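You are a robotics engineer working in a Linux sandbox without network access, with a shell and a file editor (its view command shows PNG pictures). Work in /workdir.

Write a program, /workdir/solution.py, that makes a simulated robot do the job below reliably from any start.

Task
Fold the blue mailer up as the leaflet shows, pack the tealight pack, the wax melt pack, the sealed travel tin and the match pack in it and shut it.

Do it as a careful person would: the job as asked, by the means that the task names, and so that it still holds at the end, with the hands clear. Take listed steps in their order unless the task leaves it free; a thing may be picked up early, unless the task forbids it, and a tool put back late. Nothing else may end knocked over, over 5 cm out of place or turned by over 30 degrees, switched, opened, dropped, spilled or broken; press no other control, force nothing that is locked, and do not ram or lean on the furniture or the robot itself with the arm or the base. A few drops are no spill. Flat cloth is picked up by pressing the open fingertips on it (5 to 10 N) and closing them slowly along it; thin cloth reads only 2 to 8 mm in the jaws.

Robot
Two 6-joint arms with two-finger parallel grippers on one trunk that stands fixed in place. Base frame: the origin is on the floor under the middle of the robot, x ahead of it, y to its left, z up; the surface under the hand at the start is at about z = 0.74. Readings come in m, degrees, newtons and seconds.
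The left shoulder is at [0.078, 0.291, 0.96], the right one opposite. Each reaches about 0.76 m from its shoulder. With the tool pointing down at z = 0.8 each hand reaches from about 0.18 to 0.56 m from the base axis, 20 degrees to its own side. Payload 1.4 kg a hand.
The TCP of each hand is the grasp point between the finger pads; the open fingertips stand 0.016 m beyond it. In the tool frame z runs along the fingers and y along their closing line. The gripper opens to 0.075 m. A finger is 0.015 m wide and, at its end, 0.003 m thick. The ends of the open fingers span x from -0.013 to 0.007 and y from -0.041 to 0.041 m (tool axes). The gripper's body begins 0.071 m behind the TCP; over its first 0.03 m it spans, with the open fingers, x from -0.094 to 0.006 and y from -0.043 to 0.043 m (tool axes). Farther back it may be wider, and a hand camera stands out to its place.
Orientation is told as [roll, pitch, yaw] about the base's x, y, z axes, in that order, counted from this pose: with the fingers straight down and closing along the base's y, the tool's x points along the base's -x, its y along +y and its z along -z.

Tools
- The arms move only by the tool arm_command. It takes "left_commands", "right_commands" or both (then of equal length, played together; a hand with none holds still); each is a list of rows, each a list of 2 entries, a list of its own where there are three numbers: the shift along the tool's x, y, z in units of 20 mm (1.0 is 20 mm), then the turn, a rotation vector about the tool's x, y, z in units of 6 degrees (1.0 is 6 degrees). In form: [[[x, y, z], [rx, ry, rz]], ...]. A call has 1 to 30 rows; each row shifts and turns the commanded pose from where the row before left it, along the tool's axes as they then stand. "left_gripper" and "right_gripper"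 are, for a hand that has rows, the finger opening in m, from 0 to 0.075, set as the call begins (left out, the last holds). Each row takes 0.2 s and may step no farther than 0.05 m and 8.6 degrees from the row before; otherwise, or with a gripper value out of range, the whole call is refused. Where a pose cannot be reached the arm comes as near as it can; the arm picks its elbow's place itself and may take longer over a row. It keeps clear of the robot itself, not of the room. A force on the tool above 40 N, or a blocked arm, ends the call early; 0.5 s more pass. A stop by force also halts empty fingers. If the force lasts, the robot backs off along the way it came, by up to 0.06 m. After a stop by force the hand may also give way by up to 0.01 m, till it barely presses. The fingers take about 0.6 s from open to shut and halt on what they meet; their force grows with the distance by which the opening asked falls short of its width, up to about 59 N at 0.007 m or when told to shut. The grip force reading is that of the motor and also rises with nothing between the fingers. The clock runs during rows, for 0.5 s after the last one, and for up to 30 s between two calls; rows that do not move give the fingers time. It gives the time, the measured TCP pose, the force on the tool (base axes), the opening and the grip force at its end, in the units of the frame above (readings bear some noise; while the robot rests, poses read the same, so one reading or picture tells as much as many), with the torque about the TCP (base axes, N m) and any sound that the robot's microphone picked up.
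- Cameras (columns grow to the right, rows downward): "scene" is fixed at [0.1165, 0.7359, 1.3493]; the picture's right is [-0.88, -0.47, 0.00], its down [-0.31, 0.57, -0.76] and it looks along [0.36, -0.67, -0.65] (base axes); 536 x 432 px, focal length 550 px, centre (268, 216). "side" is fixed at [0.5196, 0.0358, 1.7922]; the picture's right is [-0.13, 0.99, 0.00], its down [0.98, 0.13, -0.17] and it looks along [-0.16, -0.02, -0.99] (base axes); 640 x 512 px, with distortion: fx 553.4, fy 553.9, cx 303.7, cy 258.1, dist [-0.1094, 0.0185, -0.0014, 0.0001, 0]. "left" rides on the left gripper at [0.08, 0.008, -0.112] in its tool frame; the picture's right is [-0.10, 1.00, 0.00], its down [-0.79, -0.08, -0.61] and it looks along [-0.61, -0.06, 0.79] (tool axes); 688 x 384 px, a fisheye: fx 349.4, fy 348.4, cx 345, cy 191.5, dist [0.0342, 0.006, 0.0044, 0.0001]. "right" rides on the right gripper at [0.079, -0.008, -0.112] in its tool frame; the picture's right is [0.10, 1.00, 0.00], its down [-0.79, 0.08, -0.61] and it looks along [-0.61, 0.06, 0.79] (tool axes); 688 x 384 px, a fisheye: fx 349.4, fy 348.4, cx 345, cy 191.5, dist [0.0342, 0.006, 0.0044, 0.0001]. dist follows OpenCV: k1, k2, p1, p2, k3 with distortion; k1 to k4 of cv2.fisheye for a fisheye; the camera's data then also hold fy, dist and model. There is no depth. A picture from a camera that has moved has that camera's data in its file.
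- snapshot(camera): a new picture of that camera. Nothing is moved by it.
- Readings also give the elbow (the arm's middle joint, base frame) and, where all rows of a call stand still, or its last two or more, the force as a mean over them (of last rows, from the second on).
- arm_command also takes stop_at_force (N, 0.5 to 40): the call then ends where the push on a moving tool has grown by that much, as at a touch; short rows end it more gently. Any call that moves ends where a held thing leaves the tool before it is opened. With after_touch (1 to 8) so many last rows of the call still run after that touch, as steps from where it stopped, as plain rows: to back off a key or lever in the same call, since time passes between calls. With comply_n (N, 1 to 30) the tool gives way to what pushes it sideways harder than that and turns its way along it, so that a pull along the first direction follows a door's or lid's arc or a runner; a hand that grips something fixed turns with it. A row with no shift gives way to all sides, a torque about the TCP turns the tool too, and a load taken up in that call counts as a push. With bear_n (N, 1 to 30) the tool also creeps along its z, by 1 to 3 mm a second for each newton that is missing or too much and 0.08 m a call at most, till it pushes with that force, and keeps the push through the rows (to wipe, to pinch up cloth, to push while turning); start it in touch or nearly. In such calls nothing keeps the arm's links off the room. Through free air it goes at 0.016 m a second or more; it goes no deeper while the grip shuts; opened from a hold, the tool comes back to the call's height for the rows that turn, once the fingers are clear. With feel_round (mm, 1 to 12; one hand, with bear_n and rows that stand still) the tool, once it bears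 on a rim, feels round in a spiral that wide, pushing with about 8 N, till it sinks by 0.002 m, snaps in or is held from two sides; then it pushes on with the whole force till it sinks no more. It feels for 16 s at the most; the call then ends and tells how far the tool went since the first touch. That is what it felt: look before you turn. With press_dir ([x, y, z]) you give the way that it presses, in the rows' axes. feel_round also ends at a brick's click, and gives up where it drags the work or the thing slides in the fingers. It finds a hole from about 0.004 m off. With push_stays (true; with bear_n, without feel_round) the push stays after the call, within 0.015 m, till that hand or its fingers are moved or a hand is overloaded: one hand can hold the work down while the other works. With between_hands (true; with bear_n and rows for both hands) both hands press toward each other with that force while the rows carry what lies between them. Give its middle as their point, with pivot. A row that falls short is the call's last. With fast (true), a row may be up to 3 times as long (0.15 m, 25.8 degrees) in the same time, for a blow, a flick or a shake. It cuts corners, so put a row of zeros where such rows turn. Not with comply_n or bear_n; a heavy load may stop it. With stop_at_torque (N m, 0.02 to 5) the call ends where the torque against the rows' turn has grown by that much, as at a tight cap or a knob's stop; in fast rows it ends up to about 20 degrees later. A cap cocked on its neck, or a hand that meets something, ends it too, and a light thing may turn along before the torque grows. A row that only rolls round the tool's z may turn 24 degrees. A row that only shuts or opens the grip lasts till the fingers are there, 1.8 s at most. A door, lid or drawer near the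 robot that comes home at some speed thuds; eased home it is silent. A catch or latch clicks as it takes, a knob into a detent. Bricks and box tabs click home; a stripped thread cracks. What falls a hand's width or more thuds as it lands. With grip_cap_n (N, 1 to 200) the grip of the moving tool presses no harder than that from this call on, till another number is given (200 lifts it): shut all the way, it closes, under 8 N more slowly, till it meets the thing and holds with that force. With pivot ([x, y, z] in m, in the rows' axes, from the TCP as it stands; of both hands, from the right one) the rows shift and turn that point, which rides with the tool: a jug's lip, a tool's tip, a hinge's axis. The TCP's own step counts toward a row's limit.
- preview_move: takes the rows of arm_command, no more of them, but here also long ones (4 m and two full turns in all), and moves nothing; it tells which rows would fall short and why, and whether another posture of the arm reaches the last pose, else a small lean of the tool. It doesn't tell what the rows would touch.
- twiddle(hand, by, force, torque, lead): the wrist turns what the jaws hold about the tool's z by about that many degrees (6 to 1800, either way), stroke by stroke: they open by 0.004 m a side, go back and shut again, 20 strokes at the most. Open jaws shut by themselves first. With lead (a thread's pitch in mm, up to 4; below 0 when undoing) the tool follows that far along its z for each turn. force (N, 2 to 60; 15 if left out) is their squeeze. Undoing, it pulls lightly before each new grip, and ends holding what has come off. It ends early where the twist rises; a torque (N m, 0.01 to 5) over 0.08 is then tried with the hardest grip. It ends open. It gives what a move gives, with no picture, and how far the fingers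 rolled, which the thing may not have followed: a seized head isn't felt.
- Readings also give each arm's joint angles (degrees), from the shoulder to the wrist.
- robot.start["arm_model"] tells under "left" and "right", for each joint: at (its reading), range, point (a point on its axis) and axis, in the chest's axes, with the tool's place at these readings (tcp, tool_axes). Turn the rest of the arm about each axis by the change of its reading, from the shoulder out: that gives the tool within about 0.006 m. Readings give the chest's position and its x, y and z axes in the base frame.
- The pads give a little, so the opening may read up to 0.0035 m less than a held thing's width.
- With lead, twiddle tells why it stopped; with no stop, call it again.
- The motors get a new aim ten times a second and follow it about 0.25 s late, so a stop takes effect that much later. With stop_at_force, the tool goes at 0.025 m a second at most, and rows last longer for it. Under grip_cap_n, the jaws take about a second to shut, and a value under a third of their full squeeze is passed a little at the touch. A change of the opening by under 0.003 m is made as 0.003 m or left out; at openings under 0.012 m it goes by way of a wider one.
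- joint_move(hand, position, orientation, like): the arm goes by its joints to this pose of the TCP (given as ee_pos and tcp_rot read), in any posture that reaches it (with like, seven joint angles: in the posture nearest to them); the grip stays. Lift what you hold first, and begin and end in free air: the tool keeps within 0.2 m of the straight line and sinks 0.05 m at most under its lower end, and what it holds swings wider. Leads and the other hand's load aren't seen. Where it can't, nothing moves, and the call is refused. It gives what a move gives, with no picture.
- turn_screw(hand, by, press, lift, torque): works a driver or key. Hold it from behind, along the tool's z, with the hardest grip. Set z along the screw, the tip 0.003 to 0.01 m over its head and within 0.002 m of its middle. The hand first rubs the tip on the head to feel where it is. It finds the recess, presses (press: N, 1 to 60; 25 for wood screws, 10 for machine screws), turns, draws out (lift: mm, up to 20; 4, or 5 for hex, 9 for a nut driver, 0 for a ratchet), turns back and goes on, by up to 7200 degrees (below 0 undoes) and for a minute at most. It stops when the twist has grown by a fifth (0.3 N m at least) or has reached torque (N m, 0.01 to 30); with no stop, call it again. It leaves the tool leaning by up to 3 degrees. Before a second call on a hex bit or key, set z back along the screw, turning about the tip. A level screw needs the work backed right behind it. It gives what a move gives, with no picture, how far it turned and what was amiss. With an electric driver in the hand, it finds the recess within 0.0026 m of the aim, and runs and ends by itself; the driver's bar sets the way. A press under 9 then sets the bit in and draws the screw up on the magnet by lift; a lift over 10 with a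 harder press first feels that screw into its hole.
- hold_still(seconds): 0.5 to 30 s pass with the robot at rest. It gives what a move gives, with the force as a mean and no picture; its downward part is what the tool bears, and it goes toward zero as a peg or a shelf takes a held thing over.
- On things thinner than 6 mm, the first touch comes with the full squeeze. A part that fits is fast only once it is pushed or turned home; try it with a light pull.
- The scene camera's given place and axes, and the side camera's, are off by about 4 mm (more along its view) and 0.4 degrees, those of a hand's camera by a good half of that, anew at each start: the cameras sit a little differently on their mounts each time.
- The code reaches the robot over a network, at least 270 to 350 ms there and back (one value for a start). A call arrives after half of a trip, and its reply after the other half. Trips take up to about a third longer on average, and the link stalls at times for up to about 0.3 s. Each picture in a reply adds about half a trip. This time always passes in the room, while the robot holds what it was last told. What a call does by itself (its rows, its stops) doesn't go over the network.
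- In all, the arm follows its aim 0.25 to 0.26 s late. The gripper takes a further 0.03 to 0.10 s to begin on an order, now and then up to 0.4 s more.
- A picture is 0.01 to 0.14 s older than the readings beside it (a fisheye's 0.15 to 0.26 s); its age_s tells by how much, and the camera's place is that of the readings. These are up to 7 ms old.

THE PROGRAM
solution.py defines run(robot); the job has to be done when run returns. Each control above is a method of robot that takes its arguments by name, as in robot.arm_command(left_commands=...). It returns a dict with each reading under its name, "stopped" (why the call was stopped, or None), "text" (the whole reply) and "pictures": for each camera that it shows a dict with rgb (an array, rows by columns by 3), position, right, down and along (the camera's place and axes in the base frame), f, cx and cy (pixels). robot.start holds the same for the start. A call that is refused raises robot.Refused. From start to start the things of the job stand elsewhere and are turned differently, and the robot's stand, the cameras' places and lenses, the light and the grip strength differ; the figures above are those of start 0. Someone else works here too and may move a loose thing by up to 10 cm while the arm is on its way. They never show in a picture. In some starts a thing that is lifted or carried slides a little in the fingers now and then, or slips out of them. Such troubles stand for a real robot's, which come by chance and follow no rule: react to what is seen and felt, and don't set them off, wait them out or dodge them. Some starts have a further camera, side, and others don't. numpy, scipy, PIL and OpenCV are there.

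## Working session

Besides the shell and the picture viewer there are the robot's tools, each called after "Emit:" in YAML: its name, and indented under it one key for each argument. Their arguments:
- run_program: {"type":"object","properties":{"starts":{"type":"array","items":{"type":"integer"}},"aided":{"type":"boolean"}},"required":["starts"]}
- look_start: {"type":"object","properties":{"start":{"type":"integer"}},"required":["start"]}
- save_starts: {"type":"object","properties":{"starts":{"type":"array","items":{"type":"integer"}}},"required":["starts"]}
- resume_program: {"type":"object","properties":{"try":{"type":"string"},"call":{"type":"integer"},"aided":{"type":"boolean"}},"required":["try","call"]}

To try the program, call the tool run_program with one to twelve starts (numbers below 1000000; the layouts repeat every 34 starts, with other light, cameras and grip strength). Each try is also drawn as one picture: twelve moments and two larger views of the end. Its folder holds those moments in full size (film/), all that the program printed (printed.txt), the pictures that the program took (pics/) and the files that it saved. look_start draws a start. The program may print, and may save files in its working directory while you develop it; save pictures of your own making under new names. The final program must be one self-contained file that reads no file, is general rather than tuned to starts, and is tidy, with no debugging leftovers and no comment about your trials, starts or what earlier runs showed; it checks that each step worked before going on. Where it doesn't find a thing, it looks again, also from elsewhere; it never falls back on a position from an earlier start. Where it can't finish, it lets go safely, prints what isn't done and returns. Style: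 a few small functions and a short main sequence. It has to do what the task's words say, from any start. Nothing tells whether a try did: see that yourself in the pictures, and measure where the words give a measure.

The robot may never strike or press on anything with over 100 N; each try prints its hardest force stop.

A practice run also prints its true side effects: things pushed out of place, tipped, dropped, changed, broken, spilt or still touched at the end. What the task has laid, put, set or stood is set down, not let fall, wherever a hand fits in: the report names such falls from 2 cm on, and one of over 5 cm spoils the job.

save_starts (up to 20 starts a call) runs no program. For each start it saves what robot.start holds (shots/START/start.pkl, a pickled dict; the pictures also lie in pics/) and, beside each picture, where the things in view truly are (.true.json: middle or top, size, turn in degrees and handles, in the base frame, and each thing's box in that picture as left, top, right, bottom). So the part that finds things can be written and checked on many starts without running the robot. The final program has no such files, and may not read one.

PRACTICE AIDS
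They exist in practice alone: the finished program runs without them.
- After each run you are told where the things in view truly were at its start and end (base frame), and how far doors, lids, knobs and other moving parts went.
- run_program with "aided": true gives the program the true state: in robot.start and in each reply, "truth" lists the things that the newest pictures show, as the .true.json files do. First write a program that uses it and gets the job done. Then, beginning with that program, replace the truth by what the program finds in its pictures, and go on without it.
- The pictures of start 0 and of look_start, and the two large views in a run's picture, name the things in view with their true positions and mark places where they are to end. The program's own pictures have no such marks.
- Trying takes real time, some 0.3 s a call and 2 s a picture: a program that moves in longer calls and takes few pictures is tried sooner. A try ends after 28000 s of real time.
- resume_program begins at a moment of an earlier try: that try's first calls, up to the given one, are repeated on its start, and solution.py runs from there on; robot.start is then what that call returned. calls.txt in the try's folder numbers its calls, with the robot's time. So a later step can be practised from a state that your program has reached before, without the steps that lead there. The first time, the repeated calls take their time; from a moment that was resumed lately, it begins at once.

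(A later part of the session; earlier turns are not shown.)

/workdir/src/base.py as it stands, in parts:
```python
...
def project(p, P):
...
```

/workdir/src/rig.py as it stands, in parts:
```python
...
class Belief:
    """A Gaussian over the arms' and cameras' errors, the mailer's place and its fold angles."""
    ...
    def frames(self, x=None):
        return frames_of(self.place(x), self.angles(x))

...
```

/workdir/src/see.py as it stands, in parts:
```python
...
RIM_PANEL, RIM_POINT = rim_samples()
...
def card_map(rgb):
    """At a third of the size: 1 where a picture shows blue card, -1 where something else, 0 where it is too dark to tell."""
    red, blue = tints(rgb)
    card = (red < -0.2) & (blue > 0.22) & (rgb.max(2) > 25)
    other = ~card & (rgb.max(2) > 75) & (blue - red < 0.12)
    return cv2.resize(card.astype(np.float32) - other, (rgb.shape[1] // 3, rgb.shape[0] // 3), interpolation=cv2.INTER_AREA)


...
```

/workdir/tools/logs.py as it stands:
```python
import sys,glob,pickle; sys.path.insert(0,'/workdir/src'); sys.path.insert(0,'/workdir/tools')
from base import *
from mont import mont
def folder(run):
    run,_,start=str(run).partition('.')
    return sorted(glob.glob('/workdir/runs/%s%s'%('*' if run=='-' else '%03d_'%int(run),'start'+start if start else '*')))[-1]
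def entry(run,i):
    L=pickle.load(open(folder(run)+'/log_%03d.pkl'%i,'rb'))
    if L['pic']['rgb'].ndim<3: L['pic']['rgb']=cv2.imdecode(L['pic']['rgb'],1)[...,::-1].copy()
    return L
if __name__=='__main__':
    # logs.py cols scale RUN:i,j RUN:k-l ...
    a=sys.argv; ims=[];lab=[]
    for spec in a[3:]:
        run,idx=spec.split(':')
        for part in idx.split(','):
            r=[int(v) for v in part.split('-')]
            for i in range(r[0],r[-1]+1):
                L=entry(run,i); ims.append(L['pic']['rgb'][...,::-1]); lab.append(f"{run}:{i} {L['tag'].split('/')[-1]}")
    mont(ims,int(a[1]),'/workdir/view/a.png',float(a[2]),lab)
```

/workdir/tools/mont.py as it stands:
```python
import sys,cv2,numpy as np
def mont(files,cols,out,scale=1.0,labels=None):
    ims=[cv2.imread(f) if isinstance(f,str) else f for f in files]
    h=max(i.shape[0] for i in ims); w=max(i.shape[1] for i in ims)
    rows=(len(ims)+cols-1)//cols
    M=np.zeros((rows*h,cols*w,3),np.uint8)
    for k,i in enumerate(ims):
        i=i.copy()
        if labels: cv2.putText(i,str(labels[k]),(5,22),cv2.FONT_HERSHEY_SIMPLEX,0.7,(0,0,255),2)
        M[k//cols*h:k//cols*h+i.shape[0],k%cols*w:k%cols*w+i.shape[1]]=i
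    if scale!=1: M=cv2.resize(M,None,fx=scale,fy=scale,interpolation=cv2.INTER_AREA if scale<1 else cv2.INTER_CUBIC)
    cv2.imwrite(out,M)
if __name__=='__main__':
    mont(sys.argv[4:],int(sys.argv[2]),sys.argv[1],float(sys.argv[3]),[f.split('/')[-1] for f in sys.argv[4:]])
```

View /workdir/runs/053_start3/film.png

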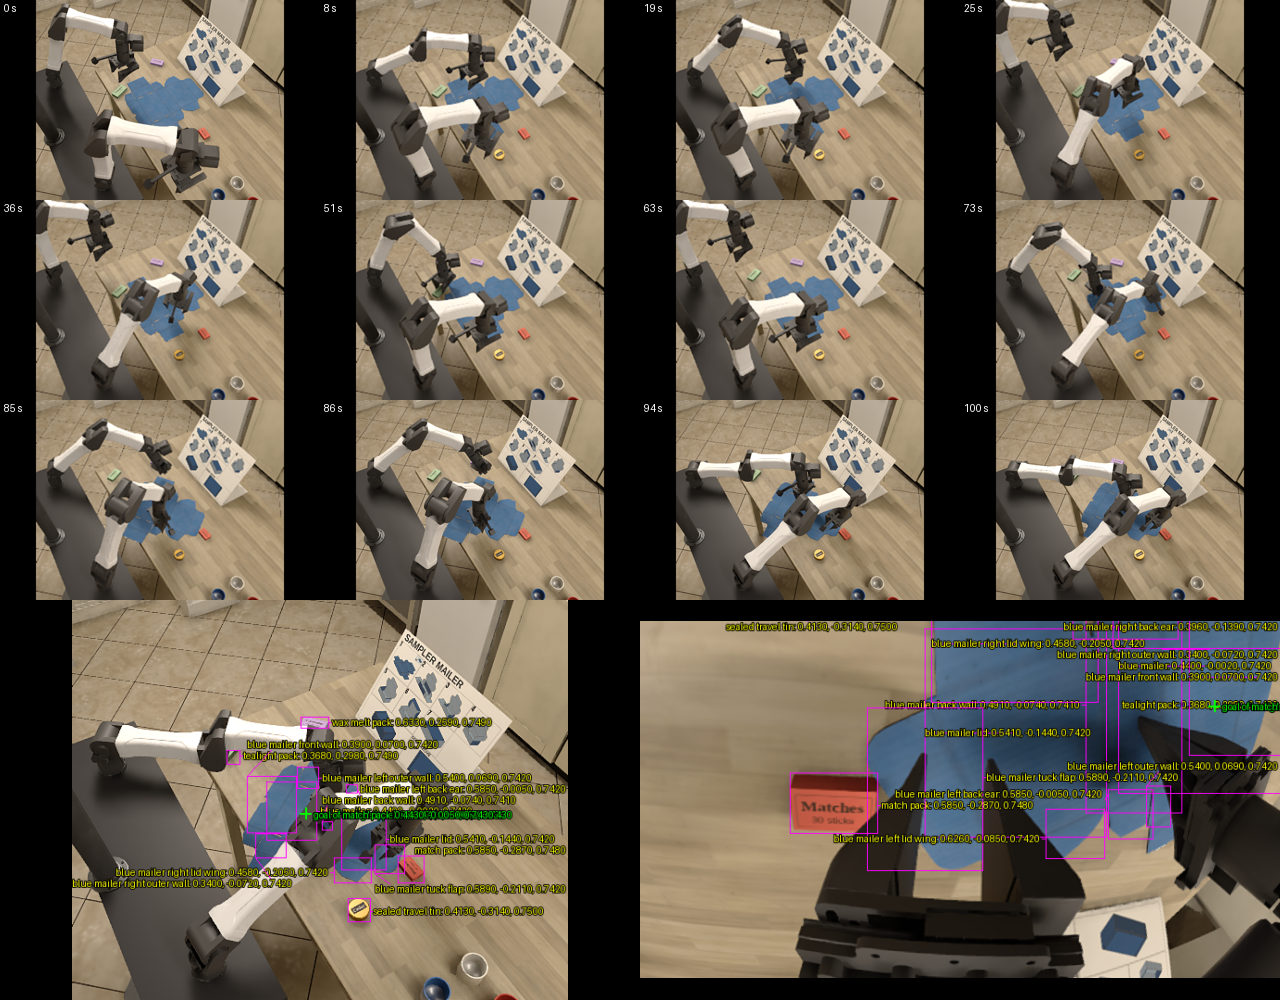

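```bash
cd /workdir; for s in 16 24 7; do echo "--- $s"; sed -n '/===== lay_out/,/===== raise_back/p' runs/053_start$s/log.txt | grep -E "lead_blank|ITEM" | cut -c1-200; done; sed -n '/===== raise_back/,$p' runs/053_start24/log.txt | cut -c1-170
```

```text
--- 16
  60.4 c42 #22 ITEM pick/come_over  | wax me 298 316 152 err -5 -0 -1
  77.5 c50 #23 ITEM clear_table/put_aside  | wax me 430 315 -0 err -3 1 -0
  83.0 c53 #24 ITEM pick/come_over  | match  448 -280 44 err -2 -0 1
  99.9 c61 #25 ITEM clear_table/put_aside  | match  431 -304 0 err -2 1 0
 105.7 c64 #26 ITEM pick/come_over  | tealig 499 219 154 err -1 -1 -0
 123.5 c72 #27 ITEM clear_table/put_aside  | tealig 527 316 90 err -3 0 -0
 130.6 c74   turn_blank/lead_blank  | L -158 -74 62 e 2 -0 2 F -0.1 -0.2 -0.6 w0.0 | R 95 239 60 e -0 -0 -0 F 0.1 -0.0 0.1 w0.0
 130.6 c77 #30 LOOK turn_blank/lead_blank n794 ag0.98 at 330 30 196 err -5 -0 0 0.4s
 136.3 c78   turn_blank/lead_blank  | L -150 -64 1 e -0 -0 1 F 2.1 2.6 -4.1 w0.0 | R 94 239 2 e 10 8 2 F -3.0 -3.6 -4.8 w0.0
 138.6 c79   turn_blank/lead_blank  | L -163 -72 1 e 13 1 1 F 0.9 2.3 -5.4 w0.0 | R 101 206 3 e 4 21 3 F -2.3 -6.2 -4.2 w0.0
 141.2 c80   turn_blank/lead_blank  | L -184 -80 55 e 4 2 -5 F 0.0 0.0 1.3 w0.0 | R 110 194 57 e 0 3 -3 F 0.5 -1.3 2.8 w0.0
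 141.2 c83 #33 LOOK turn_blank/lead_blank n773 ag0.96 at 335 53 190 err -4 1 0 0.5s
--- 24
  52.4 c37 #20 ITEM pick/come_over  | sealed 432 -217 28 err -5 -3 71
  68.8 c45 #21 ITEM clear_table/put_aside  | sealed 429 -283 15 err -7 -4 86
  75.1 c48 #22 ITEM pick/come_over  | match  513 -65 -24 err -3 -1 -0
  93.7 c56 #23 ITEM clear_table/put_aside  | match  331 -285 0 err -5 -3 0
  99.5 c58   turn_blank/lead_blank  | L -162 73 58 e -2 -1 -2 F -0.1 0.4 0.7 w0.0 | R 161 -72 61 e 1 1 1 F 0.0 -0.2 -0.2 w0.0
  99.5 c61 #26 LOOK turn_blank/lead_blank n832 ag0.99 at 357 126 281 err -4 -0 -0 0.5s
 105.6 c62   turn_blank/lead_blank  | L -153 69 1 e -3 5 1 F 3.6 -1.8 -3.9 w0.0 | R 151 -67 0 e 1 -3 0 F -3.4 1.6 -3.9 w0.0
 114.0 c64   turn_blank/lead_blank  | L -16 -93 5 e -65 -21 5 F 9.2 3.5 -4.4 w0.0 | R 253 93 -1 e -14 -78 -1 F -0.9 8.9 -15.7 w0.0
 116.6 c65   turn_blank/lead_blank  | L 32 -76 59 e -4 2 -1 F 0.4 -0.5 0.8 w0.0 | R 277 174 55 e -2 -3 -5 F 0.3 -1.1 1.5 w0.0
 116.6 c68 #29 LOOK turn_blank/lead_blank n698 ag0.99 at 417 -13 348 err -2 -1 -0 0.4s
 120.0 c69   turn_blank/lead_blank  | L -159 75 61 e 1 2 1 F 0.1 -0.3 -1.1 w0.0 | R 161 -76 57 e 1 -2 -3 F -0.9 -0.3 1.2 w0.0
 120.0 c72 #32 LOOK turn_blank/lead_blank n741 ag0.99 at 416 -13 348 err -3 -1 0 0.5s
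 126.1 c73   turn_blank/lead_blank  | L -152 70 1 e -2 6 1 F 3.1 -1.9 -4.2 w0.0 | R 156 -73 2 e 6 -9 2 F -3.8 2.3 -4.1 w0.0
 128.1 c74   turn_blank/lead_blank  | L -142 62 2 e -9 12 2 F 3.9 -2.2 -4.8 w0.0 | R 155 -72 2 e -20 -15 2 F 0.9 3.7 -9.0 w0.0
 130.8 c75   turn_blank/lead_blank  | L -145 64 57 e -1 5 -3 F -0.4 -0.6 2.1 w0.0 | R 183 -67 54 e -2 -1 -6 F -0.9 -0.4 1.5 w0.0
 130.8 c78 #35 LOOK turn_blank/lead_blank n708 ag0.99 at 423 -17 349 err -1 -1 0 0.5s
 134.1 c79   turn_blank/lead_blank  | L -160 78 60 e -0 4 -0 F 0.0 -0.3 0.4 w0.0 | R 160 -74 55 e 0 -1 -5 F -1.0 -0.1 1.6 w0.0
 134.1 c82 #38 LOOK turn_blank/lead_blank n731 ag0.99 at 423 -17 349 err -1 -1 0 0.4s
 140.2 c83   turn_blank/lead_blank  | L -152 68 1 e -2 4 1 F 3.2 -1.8 -4.3 w0.0 | R 158 -74 2 e 8 -10 2 F -4.3 2.2 -3.7 w0.0
 141.7 c84   turn_blank/lead_blank  | L -139 59 1 e 0 3 1 F 2.9 -1.4 -3.9 w0.0 | R 159 -73 2 e -7 -16 2 F -1.1 3.1 -6.8 w0.0
 144.3 c85   turn_blank/lead_blank  | L -151 69 57 e -1 4 -3 F -0.2 -0.5 1.6 w0.0 | R 176 -69 55 e -1 -2 -5 F -0.7 0.1 1.1 w0.0
 144.3 c88 #41 LOOK turn_blank/lead_blank n735 ag0.99 at 431 -22 351 err -2 -1 -0 0.5s
--- 7
  50.7 c36 #19 ITEM pick/come_over  | sealed 512 -222 27 err -7 1 -59
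  67.5 c44 #20 ITEM clear_table/put_aside  | sealed 431 -284 1 err -9 0 -58
  73.4 c46   turn_blank/lead_blank  | L -160 -76 62 e 0 -2 2 F -0.4 0.2 -1.1 w0.0 | R 159 75 63 e -1 1 3 F 0.1 0.2 -1.0 w0.0
  73.4 c49 #23 LOOK turn_blank/lead_blank n803 ag0.98 at 421 114 241 err -8 4 0 0.4s
  79.0 c50   turn_blank/lead_blank  | L -156 -71 1 e -6 -7 1 F 3.5 2.3 -4.7 w0.0 | R 152 69 1 e 2 5 1 F -3.8 -1.3 -4.3 w0.0
  84.9 c51   turn_blank/lead_blank  | L -162 70 2 e -19 -44 2 F 4.1 5.2 -10.0 w0.0 | R 152 -32 2 e 13 18 2 F -4.7 -0.7 -4.5 w0.0
  87.5 c52   turn_blank/lead_blank  | L -155 114 54 e 1 -2 -6 F 0.6 -0.4 1.3 w0.0 | R 154 -47 58 e 2 5 -2 F -0.4 -0.8 0.8 w0.0
  87.5 c55 #26 LOOK turn_blank/lead_blank n644 ag0.99 at 442 105 195 err -6 2 -0 0.5s
  90.5 c56   turn_blank/lead_blank  | L -158 -72 57 e 2 2 -3 F 0.6 -0.1 1.0 w0.0 | R 158 76 60 e -1 2 0 F -0.1 -0.7 -0.5 w0.0
  90.5 c59 #29 LOOK turn_blank/lead_blank n684 ag0.97 at 442 106 195 err -6 3 -0 0.5s
  96.3 c60   turn_blank/lead_blank  | L -157 -72 2 e -7 -8 2 F 3.6 2.0 -3.8 w0.0 | R 141 62 1 e -9 -2 1 F -2.4 -1.5 -3.8 w0.0
  98.2 c61   turn_blank/lead_blank  | L -158 -73 2 e 4 -33 2 F 1.6 4.7 -6.8 w0.0 | R 141 62 1 e -9 8 1 F -2.5 -1.7 -3.6 w0.0
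 100.8 c62   turn_blank/lead_blank  | L -172 -51 53 e 1 -3 -7 F 1.3 0.1 2.0 w0.0 | R 158 67 56 e -3 4 -4 F 0.6 -1.0 1.5 w0.0
 100.8 c65 #32 LOOK turn_blank/lead_blank n643 ag0.99 at 450 107 192 err -7 1 -0 0.4s
 144.3 c88 ===== raise_back
 149.1 c89   raise_back/crack_lid  | L -1 284 55 e -1 2 2 F 0.0 -0.4 -0.5 w28.2
 152.3 c90   crack_lid/hold  | R 2 97 71 e 2 -3 -3 F -0.1 0.1 0.5 w0.0
 152.3 c93 #44 LOOK crack_lid/hold n661 ag0.99 at 431 -22 351 err -2 -1 -0 0.5s
 157.6 c94   crack_lid/hold  | R 5 96 6 e 5 -4 2 F -0.5 0.7 -7.4 w0.0
 161.9 c95   raise_back/crack_lid  | L 0 273 4 e 0 3 1 F -0.1 -7.7 -3.3 w28.5 | R 4 98 6 e 4 -2 2 F -0.3 4.5 -14.8 w0.0
 165.8 c96   raise_back/crack_lid  | L 0 252 86 e 0 8 -6 F -0.3 -7.4 -0.9 w28.5 | R 4 98 6 e 4 -2 2 F -0.2 4.3 -14.4 w0.0
 170.0 c97   raise_back/crack_lid  | L -0 292 39 e -0 -0 2 F -0.4 -0.3 -0.1 w28.2 | R 3 98 6 e 3 -2 2 F -0.3 0.6 -7.4 w0.0
 172.1 c98   crack_lid/let_go  | R 1 96 28 e 1 -4 -6 F -0.1 -0.7 1.3 w0.0
 172.1 c101 #47 LOOK raise_back/crack_lid n606 ag1.00 at 431 -22 351 err -2 -1 -0 lid=9(9) 0.4s
 176.1 c102   push_back_wall/hold  | R -0 -12 30 e -0 -2 -4 F -0.3 -1.1 1.2 w0.0
 176.1 c105 #50 LOOK push_back_wall/hold n651 ag0.99 at 431 -22 351 err -2 -1 -0 0.4s
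 180.4 c106   push_back_wall/hold  | R -1 -11 3 e -1 -1 -1 F 0.4 1.3 -7.2 w0.0
 184.0 c107   raise_back/push_back_wall  | L -3 269 27 e -3 4 -6 F 0.2 0.1 0.9 w0.0 | R -1 -12 4 e -1 -2 -0 F 0.4 1.5 -7.3 w0.0
 190.5 c108   raise_back/push_back_wall  | L 4 74 59 e 4 3 12 F -0.1 -4.6 -2.3 w0.0 | R -1 -12 4 e -1 -2 -0 F 0.3 2.1 -9.7 w0.0
 192.1 c109   push_back_wall/sweep  | L 4 52 61 e 4 -2 13 F -0.1 -3.9 -2.7 w0.0 | R -2 -10 3 e -2 -0 -1 F 0.4 1.9 -9.8 w0.0
 192.1 c109     felt back 100>100.5 T4.2
 192.1 c110 !! push_back_wall/sweep  the right forearm leant on something, up to 4 N
 193.8 c110   push_back_wall/sweep  | L 4 35 57 e 4 -3 13 F -0.5 -3.5 -4.5 w0.0 | R -2 -11 4 e -2 -1 -0 F 0.7 2.7 -11.5 w0.0
 193.8 c110     felt back 120>117.5 T5.0
 193.8 c111 !! push_back_wall/sweep  the right forearm leant on something, up to 5 N
 195.3 c111   push_back_wall/sweep  | L 4 23 49 e 4 -5 12 F -0.8 -3.4 -5.2 w0.0 | R -2 -11 4 e -2 -1 -0 F 0.6 2.3 -12.4 w0.0
 195.3 c111     felt back 135>130.9 T5.9
 196.5 c112   push_back_wall/sweep  | L 3 21 48 e 3 -7 11 F -0.8 -3.4 -5.3 w0.0 | R -2 -11 4 e -2 -1 -0 F 0.7 2.8 -13.1 w0.0
 196.5 c112     felt back 135>133.0 T6.0
 197.6 c113   push_back_wall/sweep  | L 3 21 48 e 3 -7 11 F -0.7 -3.6 -5.3 w0.0 | R -2 -11 4 e -2 -1 -0 F 0.7 2.9 -13.4 w0.0
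 197.6 c113     felt back 135>133.3 T6.1
 198.7 c114   push_back_wall/sweep  | L 3 21 47 e 3 -7 10 F -0.8 -3.5 -5.3 w0.0 | R -1 -11 4 e -1 -1 -0 F 0.7 2.9 -13.5 w0.0
 198.7 c114     felt back 135>133.7 T6.1
 200.4 c115   push_back_wall/sweep  | L 4 17 43 e 4 -3 15 F -0.5 -4.0 -8.9 w0.0 | R -2 -11 4 e -2 -1 -0 F 0.6 2.2 -14.3 w0.0
 200.4 c115     felt back 150>139.6 T9.1
 201.7 c116   push_back_wall/sweep  | L 4 15 41 e 4 -5 13 F -0.0 -5.6 -10.3 w0.0 | R -1 -11 4 e -1 -1 -0 F 0.5 2.7 -16.5 w0.0
 201.7 c116     felt back 150>141.7 T11.3
 203.0 c117   push_back_wall/sweep  | L 4 15 40 e 4 -5 13 F -0.1 -6.6 -11.9 w0.0 | R -2 -11 3 e -2 -1 -1 F 0.8 3.6 -18.6 w0.0
 203.0 c117     felt back 150>142.3 T13.3
 204.3 c118   push_back_wall/sweep  | L 5 15 39 e 5 -5 12 F -0.2 -7.7 -13.1 w0.0 | R -1 -11 3 e -1 -1 -1 F 0.7 4.0 -20.4 w0.0
 204.3 c118     felt back 150>143.2 T14.9
 205.3 c119   push_back_wall/sweep  | L 5 14 38 e 5 -6 11 F -0.4 -8.1 -14.0 w0.0 | R -1 -11 3 e -1 -1 -1 F 0.8 4.5 -21.9 w0.0
 205.3 c119     felt back 150>144.5 T15.9
 206.4 c120   push_back_wall/sweep  | L 5 14 38 e 5 -6 10 F -0.5 -8.5 -14.6 w0.0 | R -2 -11 3 e -2 -1 -1 F 0.8 5.0 -23.0 w0.0
 206.4 c120     felt back 150>145.2 T16.7
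 207.6 c121   push_back_wall/sweep  | L 5 14 37 e 5 -6 9 F -0.6 -8.8 -15.0 w0.0 | R -2 -11 3 e -2 -1 -1 F 0.9 5.3 -23.8 w0.0
 207.6 c121     felt back 150>146.0 T17.2
 208.7 c122   push_back_wall/sweep  | L 5 14 37 e 5 -6 9 F -0.7 -9.0 -15.3 w0.0 | R -3 -12 3 e -3 -2 -1 F 0.8 5.3 -24.2 w0.0
 208.7 c122     felt back 150>146.0 T17.6
 213.4 c123   raise_back/push_back_wall  | L 1 200 71 e 1 -0 1 F -0.4 0.2 -0.1 w0.0 | R -1 -11 4 e -1 -1 -0 F 0.5 0.1 -7.5 w0.0
 215.5 c124   push_back_wall/let_go  | R -0 -12 30 e -0 -2 -4 F 0.1 -1.2 0.6 w0.0
 217.5 c125   raise_back/push_back_wall  | R 31 -192 68 e 1 -2 -2 F -0.4 -0.3 0.4 w0.0
 217.5 c128 #53 LOOK raise_back/push_back_wall n552 ag0.99 at 431 -23 351 err -2 -1 -0 back=86(86) lid=-3(-2) bearL=-13(-14) bearR=-15(-14) 0.5s
 217.5 c128 ===== raise_front
 222.7 c129   raise_front/slip_under_front  | L -2 81 258 e -2 1 1 F 0.3 0.1 -0.6 w44.5
 226.7 c130   raise_front/slip_under_front  | L 1 195 145 e 1 -1 4 F 0.7 -0.3 -1.2 w44.5
 229.3 c131   raise_front/slip_under_front  | R 71 -105 7 e 3 -1 4 F 0.4 1.7 -1.4 w0.0
 233.2 c132   raise_front/slip_under_front  | L -1 100 251 e -1 2 -3 F -0.5 0.3 0.8 w44.5
 235.5 c133   raise_front/slip_under_front  | L -50 1 204 e -0 1 4 F 0.4 0.2 -1.2 w0.0
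 237.1 c134   raise_front/hold  | L -22 22 97 e -2 -0 3 F -0.2 0.3 -0.5 w0.0
 237.1 c137 #56 LOOK raise_front/hold n383 ag0.99 at 430 -20 350 err -4 -4 -1 TILT6 front=20(0) back=76(83) bearL=-13(-10) 0.8s
 243.2 c138   raise_front/hold  | L -20 20 5 e -0 -2 1 F -0.6 0.4 -18.0 w0.0
 246.0 c139   raise_front/sweep  | L -21 18 6 e -1 -4 2 F -0.3 -1.2 -23.5 w0.0 | R 74 -97 33 e 6 -1 5 F -0.6 3.7 2.8 w0.0
 246.0 c139     felt front 40>43.9 T4.5
 247.5 c140   raise_front/sweep  | L -21 19 6 e -1 -3 2 F -0.4 -1.8 -22.9 w0.0 | R 73 -80 46 e 5 -2 2 F -0.1 5.4 0.9 w0.0
 247.5 c140     felt front 70>68.7 T5.3
 249.4 c141   raise_front/sweep  | L -21 19 6 e -1 -3 2 F -0.4 -2.4 -23.8 w0.0 | R 73 -53 50 e 5 1 3 F -0.8 5.0 -0.7 w0.0
 249.4 c141     felt front 100>101.3 T5.0
 251.5 c142   raise_front/sweep  | L -21 19 6 e -1 -3 2 F -0.5 -1.7 -23.4 w0.0 | R 70 -30 42 e 2 2 4 F 0.1 4.2 -3.5 w0.0
 251.5 c142     felt front 130>129.3 T5.4
 253.4 c143   raise_front/sweep  | L -23 19 5 e -3 -3 1 F -0.5 -0.6 -24.5 w0.0 | R 70 -23 35 e 2 -1 6 F -0.0 3.2 -7.1 w0.0
 253.4 c143     felt front 147>140.7 T7.4
 254.6 c144   raise_front/sweep  | L -21 18 6 e -1 -4 2 F -0.5 -1.1 -26.0 w0.0 | R 71 -23 34 e 3 -1 5 F 0.6 4.7 -8.4 w0.0
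 254.6 c144     felt front 147>141.1 T9.3
 255.7 c145   raise_front/sweep  | L -21 19 6 e -1 -3 2 F -0.4 -1.8 -28.0 w0.0 | R 70 -22 33 e 2 -0 4 F 0.6 5.4 -9.5 w0.0
 255.7 c145     felt front 147>143.0 T10.7
 256.9 c146   raise_front/sweep  | L -22 20 5 e -2 -2 1 F -0.6 -2.2 -29.1 w0.0 | R 71 -22 32 e 3 0 3 F 0.3 5.5 -10.2 w0.0
 256.9 c146     felt front 147>144.9 T11.4
 258.1 c147   raise_front/sweep  | L -22 21 5 e -2 -1 1 F -0.6 -2.4 -29.8 w0.0 | R 71 -21 31 e 3 1 2 F 0.3 5.8 -10.5 w0.0
 258.1 c147     felt front 147>145.6 T11.8
 262.4 c148   raise_front  | L -21 20 5 e -1 -2 1 F -0.2 0.4 -18.3 w0.0 | R 60 -169 68 e -0 1 -2 F 0.6 -0.6 0.2 w0.0
 265.7 c149   raise_front/let_go  | L -23 24 90 e -3 2 -4 F -0.5 0.3 1.6 w0.0
 265.7 c152 #59 LOOK raise_front n310 ag0.90 at 432 -18 351 err -2 -2 0 front=87(82) back=77(82) fearL=-2(-4) fearR=-4(-4) 0.5s
 265.7 c152 ===== face_robot
 270.1 c153   face_robot  | R -102 -332 174 e 3 -1 -0 F -0.1 -0.2 0.1 w0.0
 271.6 c154   face_robot/pinch  | L -12 -54 90 e -2 4 5 F -2.3 1.4 0.2 w40.0
 271.6 c157 #62 LOOK face_robot/pinch n432 ag0.98 at 432 -18 351 err -2 -2 -0 front=86(82) back=77(82) 0.5s
 275.5 c158   face_robot/pinch  | L -8 -55 30 e 2 3 5 F -0.2 -0.1 -1.0 w40.0
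 277.4 c159   face_robot/pinch  | L -12 -55 25 e -2 3 -0 F -0.9 0.5 0.7 w1.9
 282.3 c160   face_robot/carry  | L -81 57 28 e -1 1 3 F -0.4 -0.1 -0.8 w1.9
 283.4 c161   face_robot/let_go  | L -11 -59 28 e -1 -1 3 F 0.0 -0.3 -0.9 w1.9
 285.0 c162   face_robot/let_go  | L -11 -59 28 e -1 -1 3 F -0.0 -0.4 -0.8 w40.0
 287.0 c163   face_robot/let_go  | L -12 -60 82 e -2 -2 -3 F 0.1 -0.4 1.5 w40.0
 287.0 c166 #65 LOOK face_robot n500 ag0.99 at 420 40 270 err -2 -0 0 0.5s
 287.0 c169 #68 PEEK end at 420 40 270 err -2 -0 0 front=86(82) back=77(80) tuck=2(?) fearL=-3(-4) bearL=-13(-10) fearR=-4(-4) bearR=-13(?)
 294.1 c170   park  | L -292 -142 172 e -1 -1 -3 F -0.1 0.2 2.3 w40.0 | R 370 -140 173 e 1 2 -1 F 0.2 -0.3 0.8 w0.0
```

```bash
cd /workdir; cat tools/dry.py; cat tools/model.py; cat /tmp/plan.py
```

```text
"""Dry run of step functions: ideal arms, prints clearances per move."""
import sys; sys.path.insert(0,'/workdir/tools')
from model import *
import fold, inspect
from fold import *
SHOW=[]
def commanded(h,sp):
    T=sp[0]; K=KIN[h]; q,m=K.ik(T); tau=K.jac(q)[1].T@sum(np.r_[F,np.cross(P-T[:3,3],F)] for F,P in zip(sp[1::2],sp[2::2])); s=tau/SPRING
    return K.fk(q+(1+FLEX)*s/max(1,np.degrees(abs(s).max())/13))[0], np.degrees(abs(s).max())
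def bodygap(P):
    v=np.vstack([v for n,v in P if n not in('upper','fore')]); a,b=v[:,0]-.16,v[:,2]-.875
    return round(1000*np.where((a>0)|(b>0),np.hypot(np.maximum(a,0),np.maximum(b,0)),np.maximum(a,b)).min())
class DryHand:
    def __init__(s,h,T): s.h=h; s.kin=KIN[h]; s.sp=(T,np.zeros(3),T[:3,3]); s.w=0.075; s.name=NAME[h]
    def true(s): return s.sp[0]
    def push(s): return s.sp[1]
    def reading(s,k): return s.w
class Dry:
    def __init__(s,x,y,yaw,**ang):
        s.belief=Belief(); s.belief.reset('place',[x,y,np.radians(yaw)],0.001); s.last={'clock':0,'stopped':None,'text':''}; s.on=True; s.quiet=False; s.worst={}; s.n=0; s.draw=set(); s.views=((0,35),(90,5),(0,89))
        for k,v in ang.items(): s.belief.reset(k,v,1)
        s.hands={'L':DryHand('L',pose([0.28,0.33,0.93],rpy(0,0,0))),'R':DryHand('R',pose([0.28,-0.33,0.93],rpy(0,0,0)))}; s.carry=None
    def mailer(s):
        M=s.belief.place() if s.carry is None else s.hands[s.carry[0]].true()@s.carry[1]
        return mailer_parts(M,s.belief.angles())
    def move(s,grip=None,**o):
        paths={h:o[h] if isinstance(o[h],list) else [o[h]] for h in 'LR' if h in o}
        paths={h:[a if isinstance(a,tuple) else (a,np.zeros(3),a[:3,3]) for a in p] for h,p in paths.items()}
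        for h,w in (grip or {}).items(): s.hands[h].w=w
        s.n+=1; worst={}
        def note(k,v,tag=''):
            if k not in worst or v<worst[k][0]: worst[k]=(v,tag)
        for i in range(max([len(p) for p in paths.values()]+[0])):
            A={h:s.hands[h].sp for h in 'LR'}; B={h:paths[h][min(i,len(paths[h])-1)] if h in paths else A[h] for h in 'LR'}
            g=[apart(A[h][0],B[h][0]) for h in 'LR']; k=int(max(1,*[np.ceil(max(d/0.03,a/20)) for d,a in g]))
            for j in range(k):
                t=(j+1)/k
                for h in 'LR': s.hands[h].sp=(blend(A[h][0],B[h][0],t),A[h][1]*(1-t)+B[h][1]*t,A[h][2]*(1-t)+B[h][2]*t,*B[h][3:])
                if not s.on: continue
                G=s.mailer(); P={};C={}
                for h in 'LR':
                    H=s.hands[h]; P[h],q,m=arm_parts(h,H.sp[0],H.w); C[h]=P[h]
                    if np.abs(H.sp[1]).max()>0:
                        c,sprung=commanded(h,H.sp); C[h],q,m2=arm_parts(h,c,H.w); m=min(m,m2); note(h+' spring',-round(sprung))
                    if h in paths:
                        note(h+' ik',round(m),'@%d'%i); note(h+' body',bodygap(C[h])); note(h+' low',*lowest(P[h]))
                    for d,a,b in ([] if s.quiet else clearance(P[h],G,0.012)):
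                        if h in paths: note(h+' '+b+(':f' if a[:2] in('f+','f-') else ':'+a),d,'@%d'%i)
                for nm,Q in (('LR',P),('cmdLR',C)):
                    for d,a,b in clearance(Q["L"],Q["R"],0.05)[:1]: note(nm,d,a+'/'+b+'@%d'%i)
        lim={'ik':15,'body':30,'low':28,'spring':-9}
        fr=[f for f in inspect.stack()[1:] if f.function not in('work','help','hold','let_go','sweep','pinch','bear','heel')][0]
        o=' '.join('%s=%s%s'%(k,v,t and '('+t+')') for k,(v,t) in sorted(worst.items()) if v<lim.get(k[2:],99))
        if s.quiet:
            for k,(v,t) in worst.items():
                k=k.split()[-1]
                if k in('ik','body','cmdLR') and v<s.worst.get((fr.function,k),(99,))[0]: s.worst[fr.function,k]=(v,fr.lineno)
        elif s.on: print('%2d %s:%d'%(s.n,fr.function,fr.lineno),o)
        if s.n in s.draw: s.show()
        if -s.n in s.draw: s.show(True)
        return True
    def report(s,lim=dict(ik=8,body=12,cmdLR=22)):
        return ' '.join('%s:%d.%s=%d'%(f,l,k,v) for (f,k),(v,l) in s.worst.items() if v<lim[k])
    def send(s,paths,grip=None,**o):
        for h,w in (grip or {}).items(): s.hands[h].w=w
        return True
    def show(s,cmd=False):
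        G=[(s.mailer(),(230,150,70))]+[(arm_parts(h,commanded(h,s.hands[h].sp)[0] if cmd else s.hands[h].sp[0],s.hands[h].w)[0],c) for h,c in (('L',(90,200,90)),('R',(90,90,230)))]
        SHOW.extend(render(G,v,s.belief.place()[:3,3]+[0,0,0.1],1100) for v in s.views)
def load(*names):
    g=dict(vars(fold)); nop=lambda *a,**k:None
    fold.say=nop; Job.look=nop
    for n in names:
        src=''.join('\n' if l.startswith('from ') and l.strip().endswith('*') else l for l in open('/workdir/src/%s.py'%n))
        exec(compile(src,n,'exec'),g)
    g.update(say=nop,peek=nop,shot=nop,save_state=nop,look=nop); return g
def out(cols=3,sc=0.8):
    if SHOW: mont(SHOW,cols,'/workdir/view/a.png',sc)
import itertools
def grid(**kw): return [dict(zip(kw,v)) for v in itertools.product(*kw.values())]
def margins(job,hands,ang,touch,cache=None):
    """hands: {side:(spot,w_mm)}, touch: {side: panels the fingers may touch}"""
    A={**job.belief.angles(),**{job.name(k):v for k,v in ang.items()}}; G=mailer_parts(job.belief.place(),A); P={}; o={}
    for h,(sp,w) in hands.items():
        P[h],q,m=arm_parts(h,sp[0],w/1000); o['ik']=min(o.get('ik',99),round(m)); o['body']=min(o.get('body',99),bodygap(P[h])); o['low']=min(o.get('low',99),lowest(P[h])[0])
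        if m<0: return o
        t=[job.name(k) for k in touch.get(h,())]
        if h in touch:
            c=[(d,a,b) for d,a,b in clearance(P[h],G,0.025) if not(a[:2] in('f+','f-') and b in t)]
            if c and c[0][0]<o.get('card',99): o['card']=c[0][0]; o['_c']=c[0][1]+'/'+c[0][2]
    if len(P)==2:
        c=clearance(P['L'],P['R'],0.05)
        if c: o['LR']=c[0][0]; o['_lr']=c[0][1]+'/'+c[0][2]
    return o
W=dict(ik=1.3,body=1,low=0.9,card=2,LR=0.8)
def search(job,cands,states,n=6,cost=lambda c:0):
    """states(c) -> list of (hands, angles, touch)"""
    res=[]
    for c in cands:
        worst={}; floor=sorted([r[0] for r in res]+[-99]*n)[-n]
        for hands,ang,touch in states(c):
            m=margins(job,hands,ang,touch)
            for k,v in m.items():
                if k[0]!='_' and v<worst.get(k,99):
                    worst[k]=v
                    if k=='card': worst['_c']=m['_c']
                    if k=='LR': worst['_lr']=m['_lr']
            s=min([40]+[W[k]*v for k,v in worst.items() if k[0]!='_'])-cost(c)
            if s<floor: break
        res.append((s,c,worst))
    for s,c,w in sorted(res,key=lambda r:-r[0])[:n]: print('  %.0f'%s,str(c).replace("'",''),str(w).replace("'",''))
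import sys; sys.path.insert(0,'/workdir/tools'); sys.path.insert(0,'/workdir/src')
from kins import *
from blank import *
from scipy.spatial import ConvexHull, cKDTree
def boxv(x,y,z): return np.array([[a,b,c] for a in x for b in y for c in z],float)
def cyl(a,b,r,n=10):
    a,b=np.array(a,float),np.array(b,float); d=unit(b-a); u=unit(np.cross(d,[.3,.5,.8])); v=np.cross(d,u)
    return np.array([p+r*(np.cos(t)*u+np.sin(t)*v) for p in (a,b) for t in np.arange(n)*2*np.pi/n])
SECT=[(16,-6,2.5),(-10,-31,7.5),(-30,-50,15),(-50,-70,26),(-58,-78,29),(-72,-80,29)]
def hand_parts(w,h='L'):
    w=w*1000; P=[]
    for s in (-1,1):
        for (z0,x0,t0),(z1,x1,t1) in zip(SECT,SECT[1:]):
            P.append(('f%+d'%s,np.vstack([boxv((x0,7),(s*w/2,s*(w/2+t0)),(z0,)),boxv((x1,7),(s*w/2,s*(w/2+t1)),(z1,))])))
    P.append(('rail',boxv((-94,7),(-45,45),(-100,-71))))
    P.append(('motor',cyl((-44,0,-100),(-44,0,-170),30)))
    y=8 if h=='L' else -8
    P.append(('rod',cyl((-15,0,-128),(85,y,-121),5,6)))
    P.append(('cam',boxv((-12,12),(-12,12),(-12,12))@turn([0,1,0],37).T+[87,y,-121]))
    return [(n,v/1000) for n,v in P]
def arm_parts(h,T,w,q0=None):
    K=KIN[h]; q,m=K.ik(T,q0); F,pts,ax=K.fk(q)
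    P=[(n,apply(T,v)) for n,v in hand_parts(w,h)]
    wc=apply(T,[-0.044,0,-0.166])
    P.append(('j6',cyl(wc-0.03*unit(pts[4]-wc),pts[4]+0.04*unit(pts[4]-wc),0.033)))
    P.append(('j5',cyl(pts[3]-0.038*ax[3],pts[3]+0.038*ax[3],0.035)))
    P.append(('j56',cyl(pts[3],pts[4],0.033)))
    P.append(('fore',cyl(pts[2],pts[3],0.038)))
    P.append(('upper',cyl(pts[1],pts[2],0.042)))
    return P,q,m
def mailer_parts(M,ang):
    Ps=panel_poses(ang); out=[]
    for n,(_,_,_,o) in PANELS.items():
        v=np.array([[x/1000,y/1000,z] for x,y in o for z in (0,CARD)])
        out.append((n,apply(M@Ps[n],v)))
    return out
def gjk(A,B):
    # distance between convex hulls (Gilbert's algorithm with small QP)
    from scipy.optimize import nnls
    S=[A[0]-B[0]]; v=S[0]
    for _ in range(30):
        p=A[np.argmin(A@v)]-B[np.argmax(B@v)]
        if v@v-v@p<1e-9+1e-3*(v@v): break
        S.append(p); W=np.array(S)
        l,_=nnls(np.vstack([W.T*100,np.ones(len(W))*10]),[0,0,0,10]); l/=l.sum()
        v=l@W; S=[s for s,k in zip(S,l) if k>1e-9]
        if v@v<1e-10: return 0.0
    return float(np.linalg.norm(v))
def clearance(P,Q,limit=0.04,skip=()):
    out={}
    for n,a in P:
        lo,hi=a.min(0),a.max(0)
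        for m,b in Q:
            if (n,m) in skip: continue
            if np.linalg.norm(np.maximum(0,np.maximum(lo-b.max(0),b.min(0)-hi)))>limit: continue
            d=gjk(a,b)
            if d<limit: out[n,m]=min(out.get((n,m),1),d)
    return sorted((round(d*1000),k[0],k[1]) for k,d in out.items())
def lowest(P): 
    return sorted((round((v[:,2].min()-0.74)*1000),n) for n,v in P if not n.startswith('f') )[0]
def render(groups,view,centre,scale=1400,size=(520,440)):
    az,el=np.radians(view); d=np.array([np.cos(el)*np.cos(az),np.cos(el)*np.sin(az),-np.sin(el)])
    r=np.array([np.sin(az),-np.cos(az),0]); dn=np.cross(d,r); B=np.array([r,dn,d])
    W,H=size; img=np.full((H,W,3),235,np.uint8); zb=np.full((H,W),9.,np.float32)
    for parts,col in groups:
        for n,v in parts:
            try: hull=ConvexHull(v)
            except Exception: continue
            c=(v-centre)@B.T; uv=c[:,:2]*scale+[W/2,H/2]
            for tri,eq in zip(hull.simplices,hull.equations):
                nn=B@eq[:3]
                if nn[2]>-1e-3: continue
                t=uv[tri]; x0,y0=np.maximum(np.floor(t.min(0)).astype(int),0); x1,y1=np.minimum(np.ceil(t.max(0)).astype(int)+1,[W,H])
                if x1<=x0 or y1<=y0: continue
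                m=np.zeros((y1-y0,x1-x0),np.uint8); cv2.fillConvexPoly(m,np.round((t-[x0,y0])*16).astype(np.int32),1,shift=4)
                X,Y=np.meshgrid(np.arange(x0,x1),np.arange(y0,y1))
                z=c[tri[0],2]-(nn[0]*(X-t[0,0])+nn[1]*(Y-t[0,1]))/scale/nn[2]
                z=np.clip(z,c[tri,2].min(),c[tri,2].max())
                k=(m>0)&(z<zb[y0:y1,x0:x1]); zb[y0:y1,x0:x1][k]=z[k]
                img[y0:y1,x0:x1][k]=np.array(col)*(0.55+0.45*abs(nn@unit([.4,.5,.75])))
    e=(np.abs(cv2.Laplacian(np.minimum(zb,1),cv2.CV_32F))>0.004); img[e]=img[e]//2
    return img
def check(M,ang,L=None,R=None,wl=0,wr=0,show=None,views=((0,35),(90,5),(0,89)),quiet=False):
    G=[(mailer_parts(M,ang),(230,150,70))]; A={}; s=''
    for h,T,w,col in (('L',L,wl,(90,200,90)),('R',R,wr,(90,90,230))):
        if T is None: continue
        P,q,m=arm_parts(h,T,w); A[h]=P; G.append((P,col))
        s+=f" {h}: m{m:.0f} low{lowest(P)} {[c for c in clearance(P,G[0][0],0.012)][:6]}"
    if len(A)==2: s+=f" LR {clearance(A['L'],A['R'])[:3]}"
    if not quiet: print(s.replace("'",""))
    ims=[render(G,v,M[:3,3]+[0,0,0.07]) for v in views] if show is not None else None
    if show is not None: show+=ims
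    return s
TIP=np.array([0.001,0,0.016])
def at(M,p,R,s=0,w=0):
    return pose(apply(M,np.array(p)/1000.)-R@(TIP+[0,s*w/2,0]),R)
from mont import mont
import sys,json,glob,pickle,time; sys.path.insert(0,'/workdir/src'); sys.path.insert(0,'/workdir/tools')
from model import *
from turn import *
class H:
    def __init__(s,h): s.kin=KIN[h]
    reaches=Hand.reaches
class R_: pass
for s in range(34):
    T={}
    for f in glob.glob(f'shots/{s}/pics/*.true.json'):
        for t in json.load(open(f))['things']: T[t['name']]=t
    pl=lambda t:np.array([*t['centre'][:2],np.radians(t['yaw'])])
    rig=R_(); rig.belief=Belief(); rig.hands={h:H(h) for h in 'LR'}; job=Job(rig); rig.belief.reset('place',pl(T['blue mailer']),0.01)
    job.items={n:pl(T[n]) for n in ITEMS}; job.room=Room(rig.belief.get('place'),job.items); busy=work_space(job,True)
    o='%2d mid%.2f'%(s,job.room.middle)
    for n in sorted(ITEMS, key=lambda name: -abs(job.items[name][1])):
        g=grasp_of(job,n,job.items[n]); u=grasp_of(job,n,job.items[n],True); w=in_the_way(footprint(n,job.items[n]),busy)
        if g is None: o+=' !!%s NOGRASP'%n[:3]
        elif u is None: o+=' %s:lean%.0f'%(n[:3],np.degrees(np.arccos(-g[0][2,2])))
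        if w:
            p=next(free_spots(job,n,busy),None)
            if p is None: o+=' !!%s NOSPOT'%n[:3]
            else: job.items[n]=p; o+=' %s>%.2f,%.2f'%(n[:3],p[0],p[1])
    goal=job.room.sideways; o+=' |'
    for k in range(5):
        way=route(job,goal)
        if (abs(way[-1] - way[0]) < (0.012, 0.025, 0.11)).all(): break
        P=list(nook_pairs(way[0])); L=[leads(job,p,way) for p in P]; i=int(np.argmax(L)); gapLR=99
        for place in way[:L[i]:3]+[way[max(L[i]-1,0)]]:
            A={h:arm_parts(h,finger_at(h,apply(lying(place),P[i][h][0])),0)[0] for h in 'LR'}
            gapLR=min([gapLR]+[c[0] for c in clearance(A['L'],A['R'],0.06)[:1]])
        o+=' p%d:%d/%d'%(i,L[i],len(way))+(' LR%d'%gapLR if gapLR<99 else '')
        if L[i]<2: o+=' !!STUCK'; break
        rig.belief.reset('place',way[L[i]-1],0.01)
    print(o,flush=True)
```

```bash
cd /workdir; cat > tools/cards.py <<'P'
# cards.py cols scale RUN:i-j  -> pictures with the card map and the believed outline (state of the NEXT log entry if any)
import sys; sys.path.insert(0,'/workdir/tools'); sys.path.insert(0,'/workdir/src')
from logs import *
from rig import *
a=sys.argv; ims=[];lab=[]
for spec in a[3:]:
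    run,idx=spec.split(':')
    for part in idx.split(','):
        r=[int(v) for v in part.split('-')]
        for i in range(r[0],r[-1]+1):
            L=entry(run,i); p=L['pic']; m=cv2.resize(card_map(p['rgb']),p['rgb'].shape[1::-1],interpolation=cv2.INTER_NEAREST)
            im=p['rgb'].copy(); im[m>0.5]=im[m>0.5]//2+(0,0,127); im[m<-0.5]=im[m<-0.5]//2+(127,60,0)
            B=Belief(); B.x=L['x']; F=B.frames()[RIM_PANEL]; uv=project(p,np.einsum('nij,nj->ni',F[:,:3,:3],RIM_POINT)+F[:,:3,3])
            for o in np.split(np.int32(np.clip(uv,-2000,2000)),np.flatnonzero(np.diff(RIM_PANEL))+1): cv2.polylines(im,[o],True,(0,255,0),1)
            ims.append(im[...,::-1]); lab.append(f"{run}:{i} {L['tag'].split('/')[-1]}")
mont(ims,int(a[1]),'/workdir/view/a.png',float(a[2]),lab)
P
python3 tools/cards.py 3 0.6 53.3:19-24
```

```text
(no output)
```

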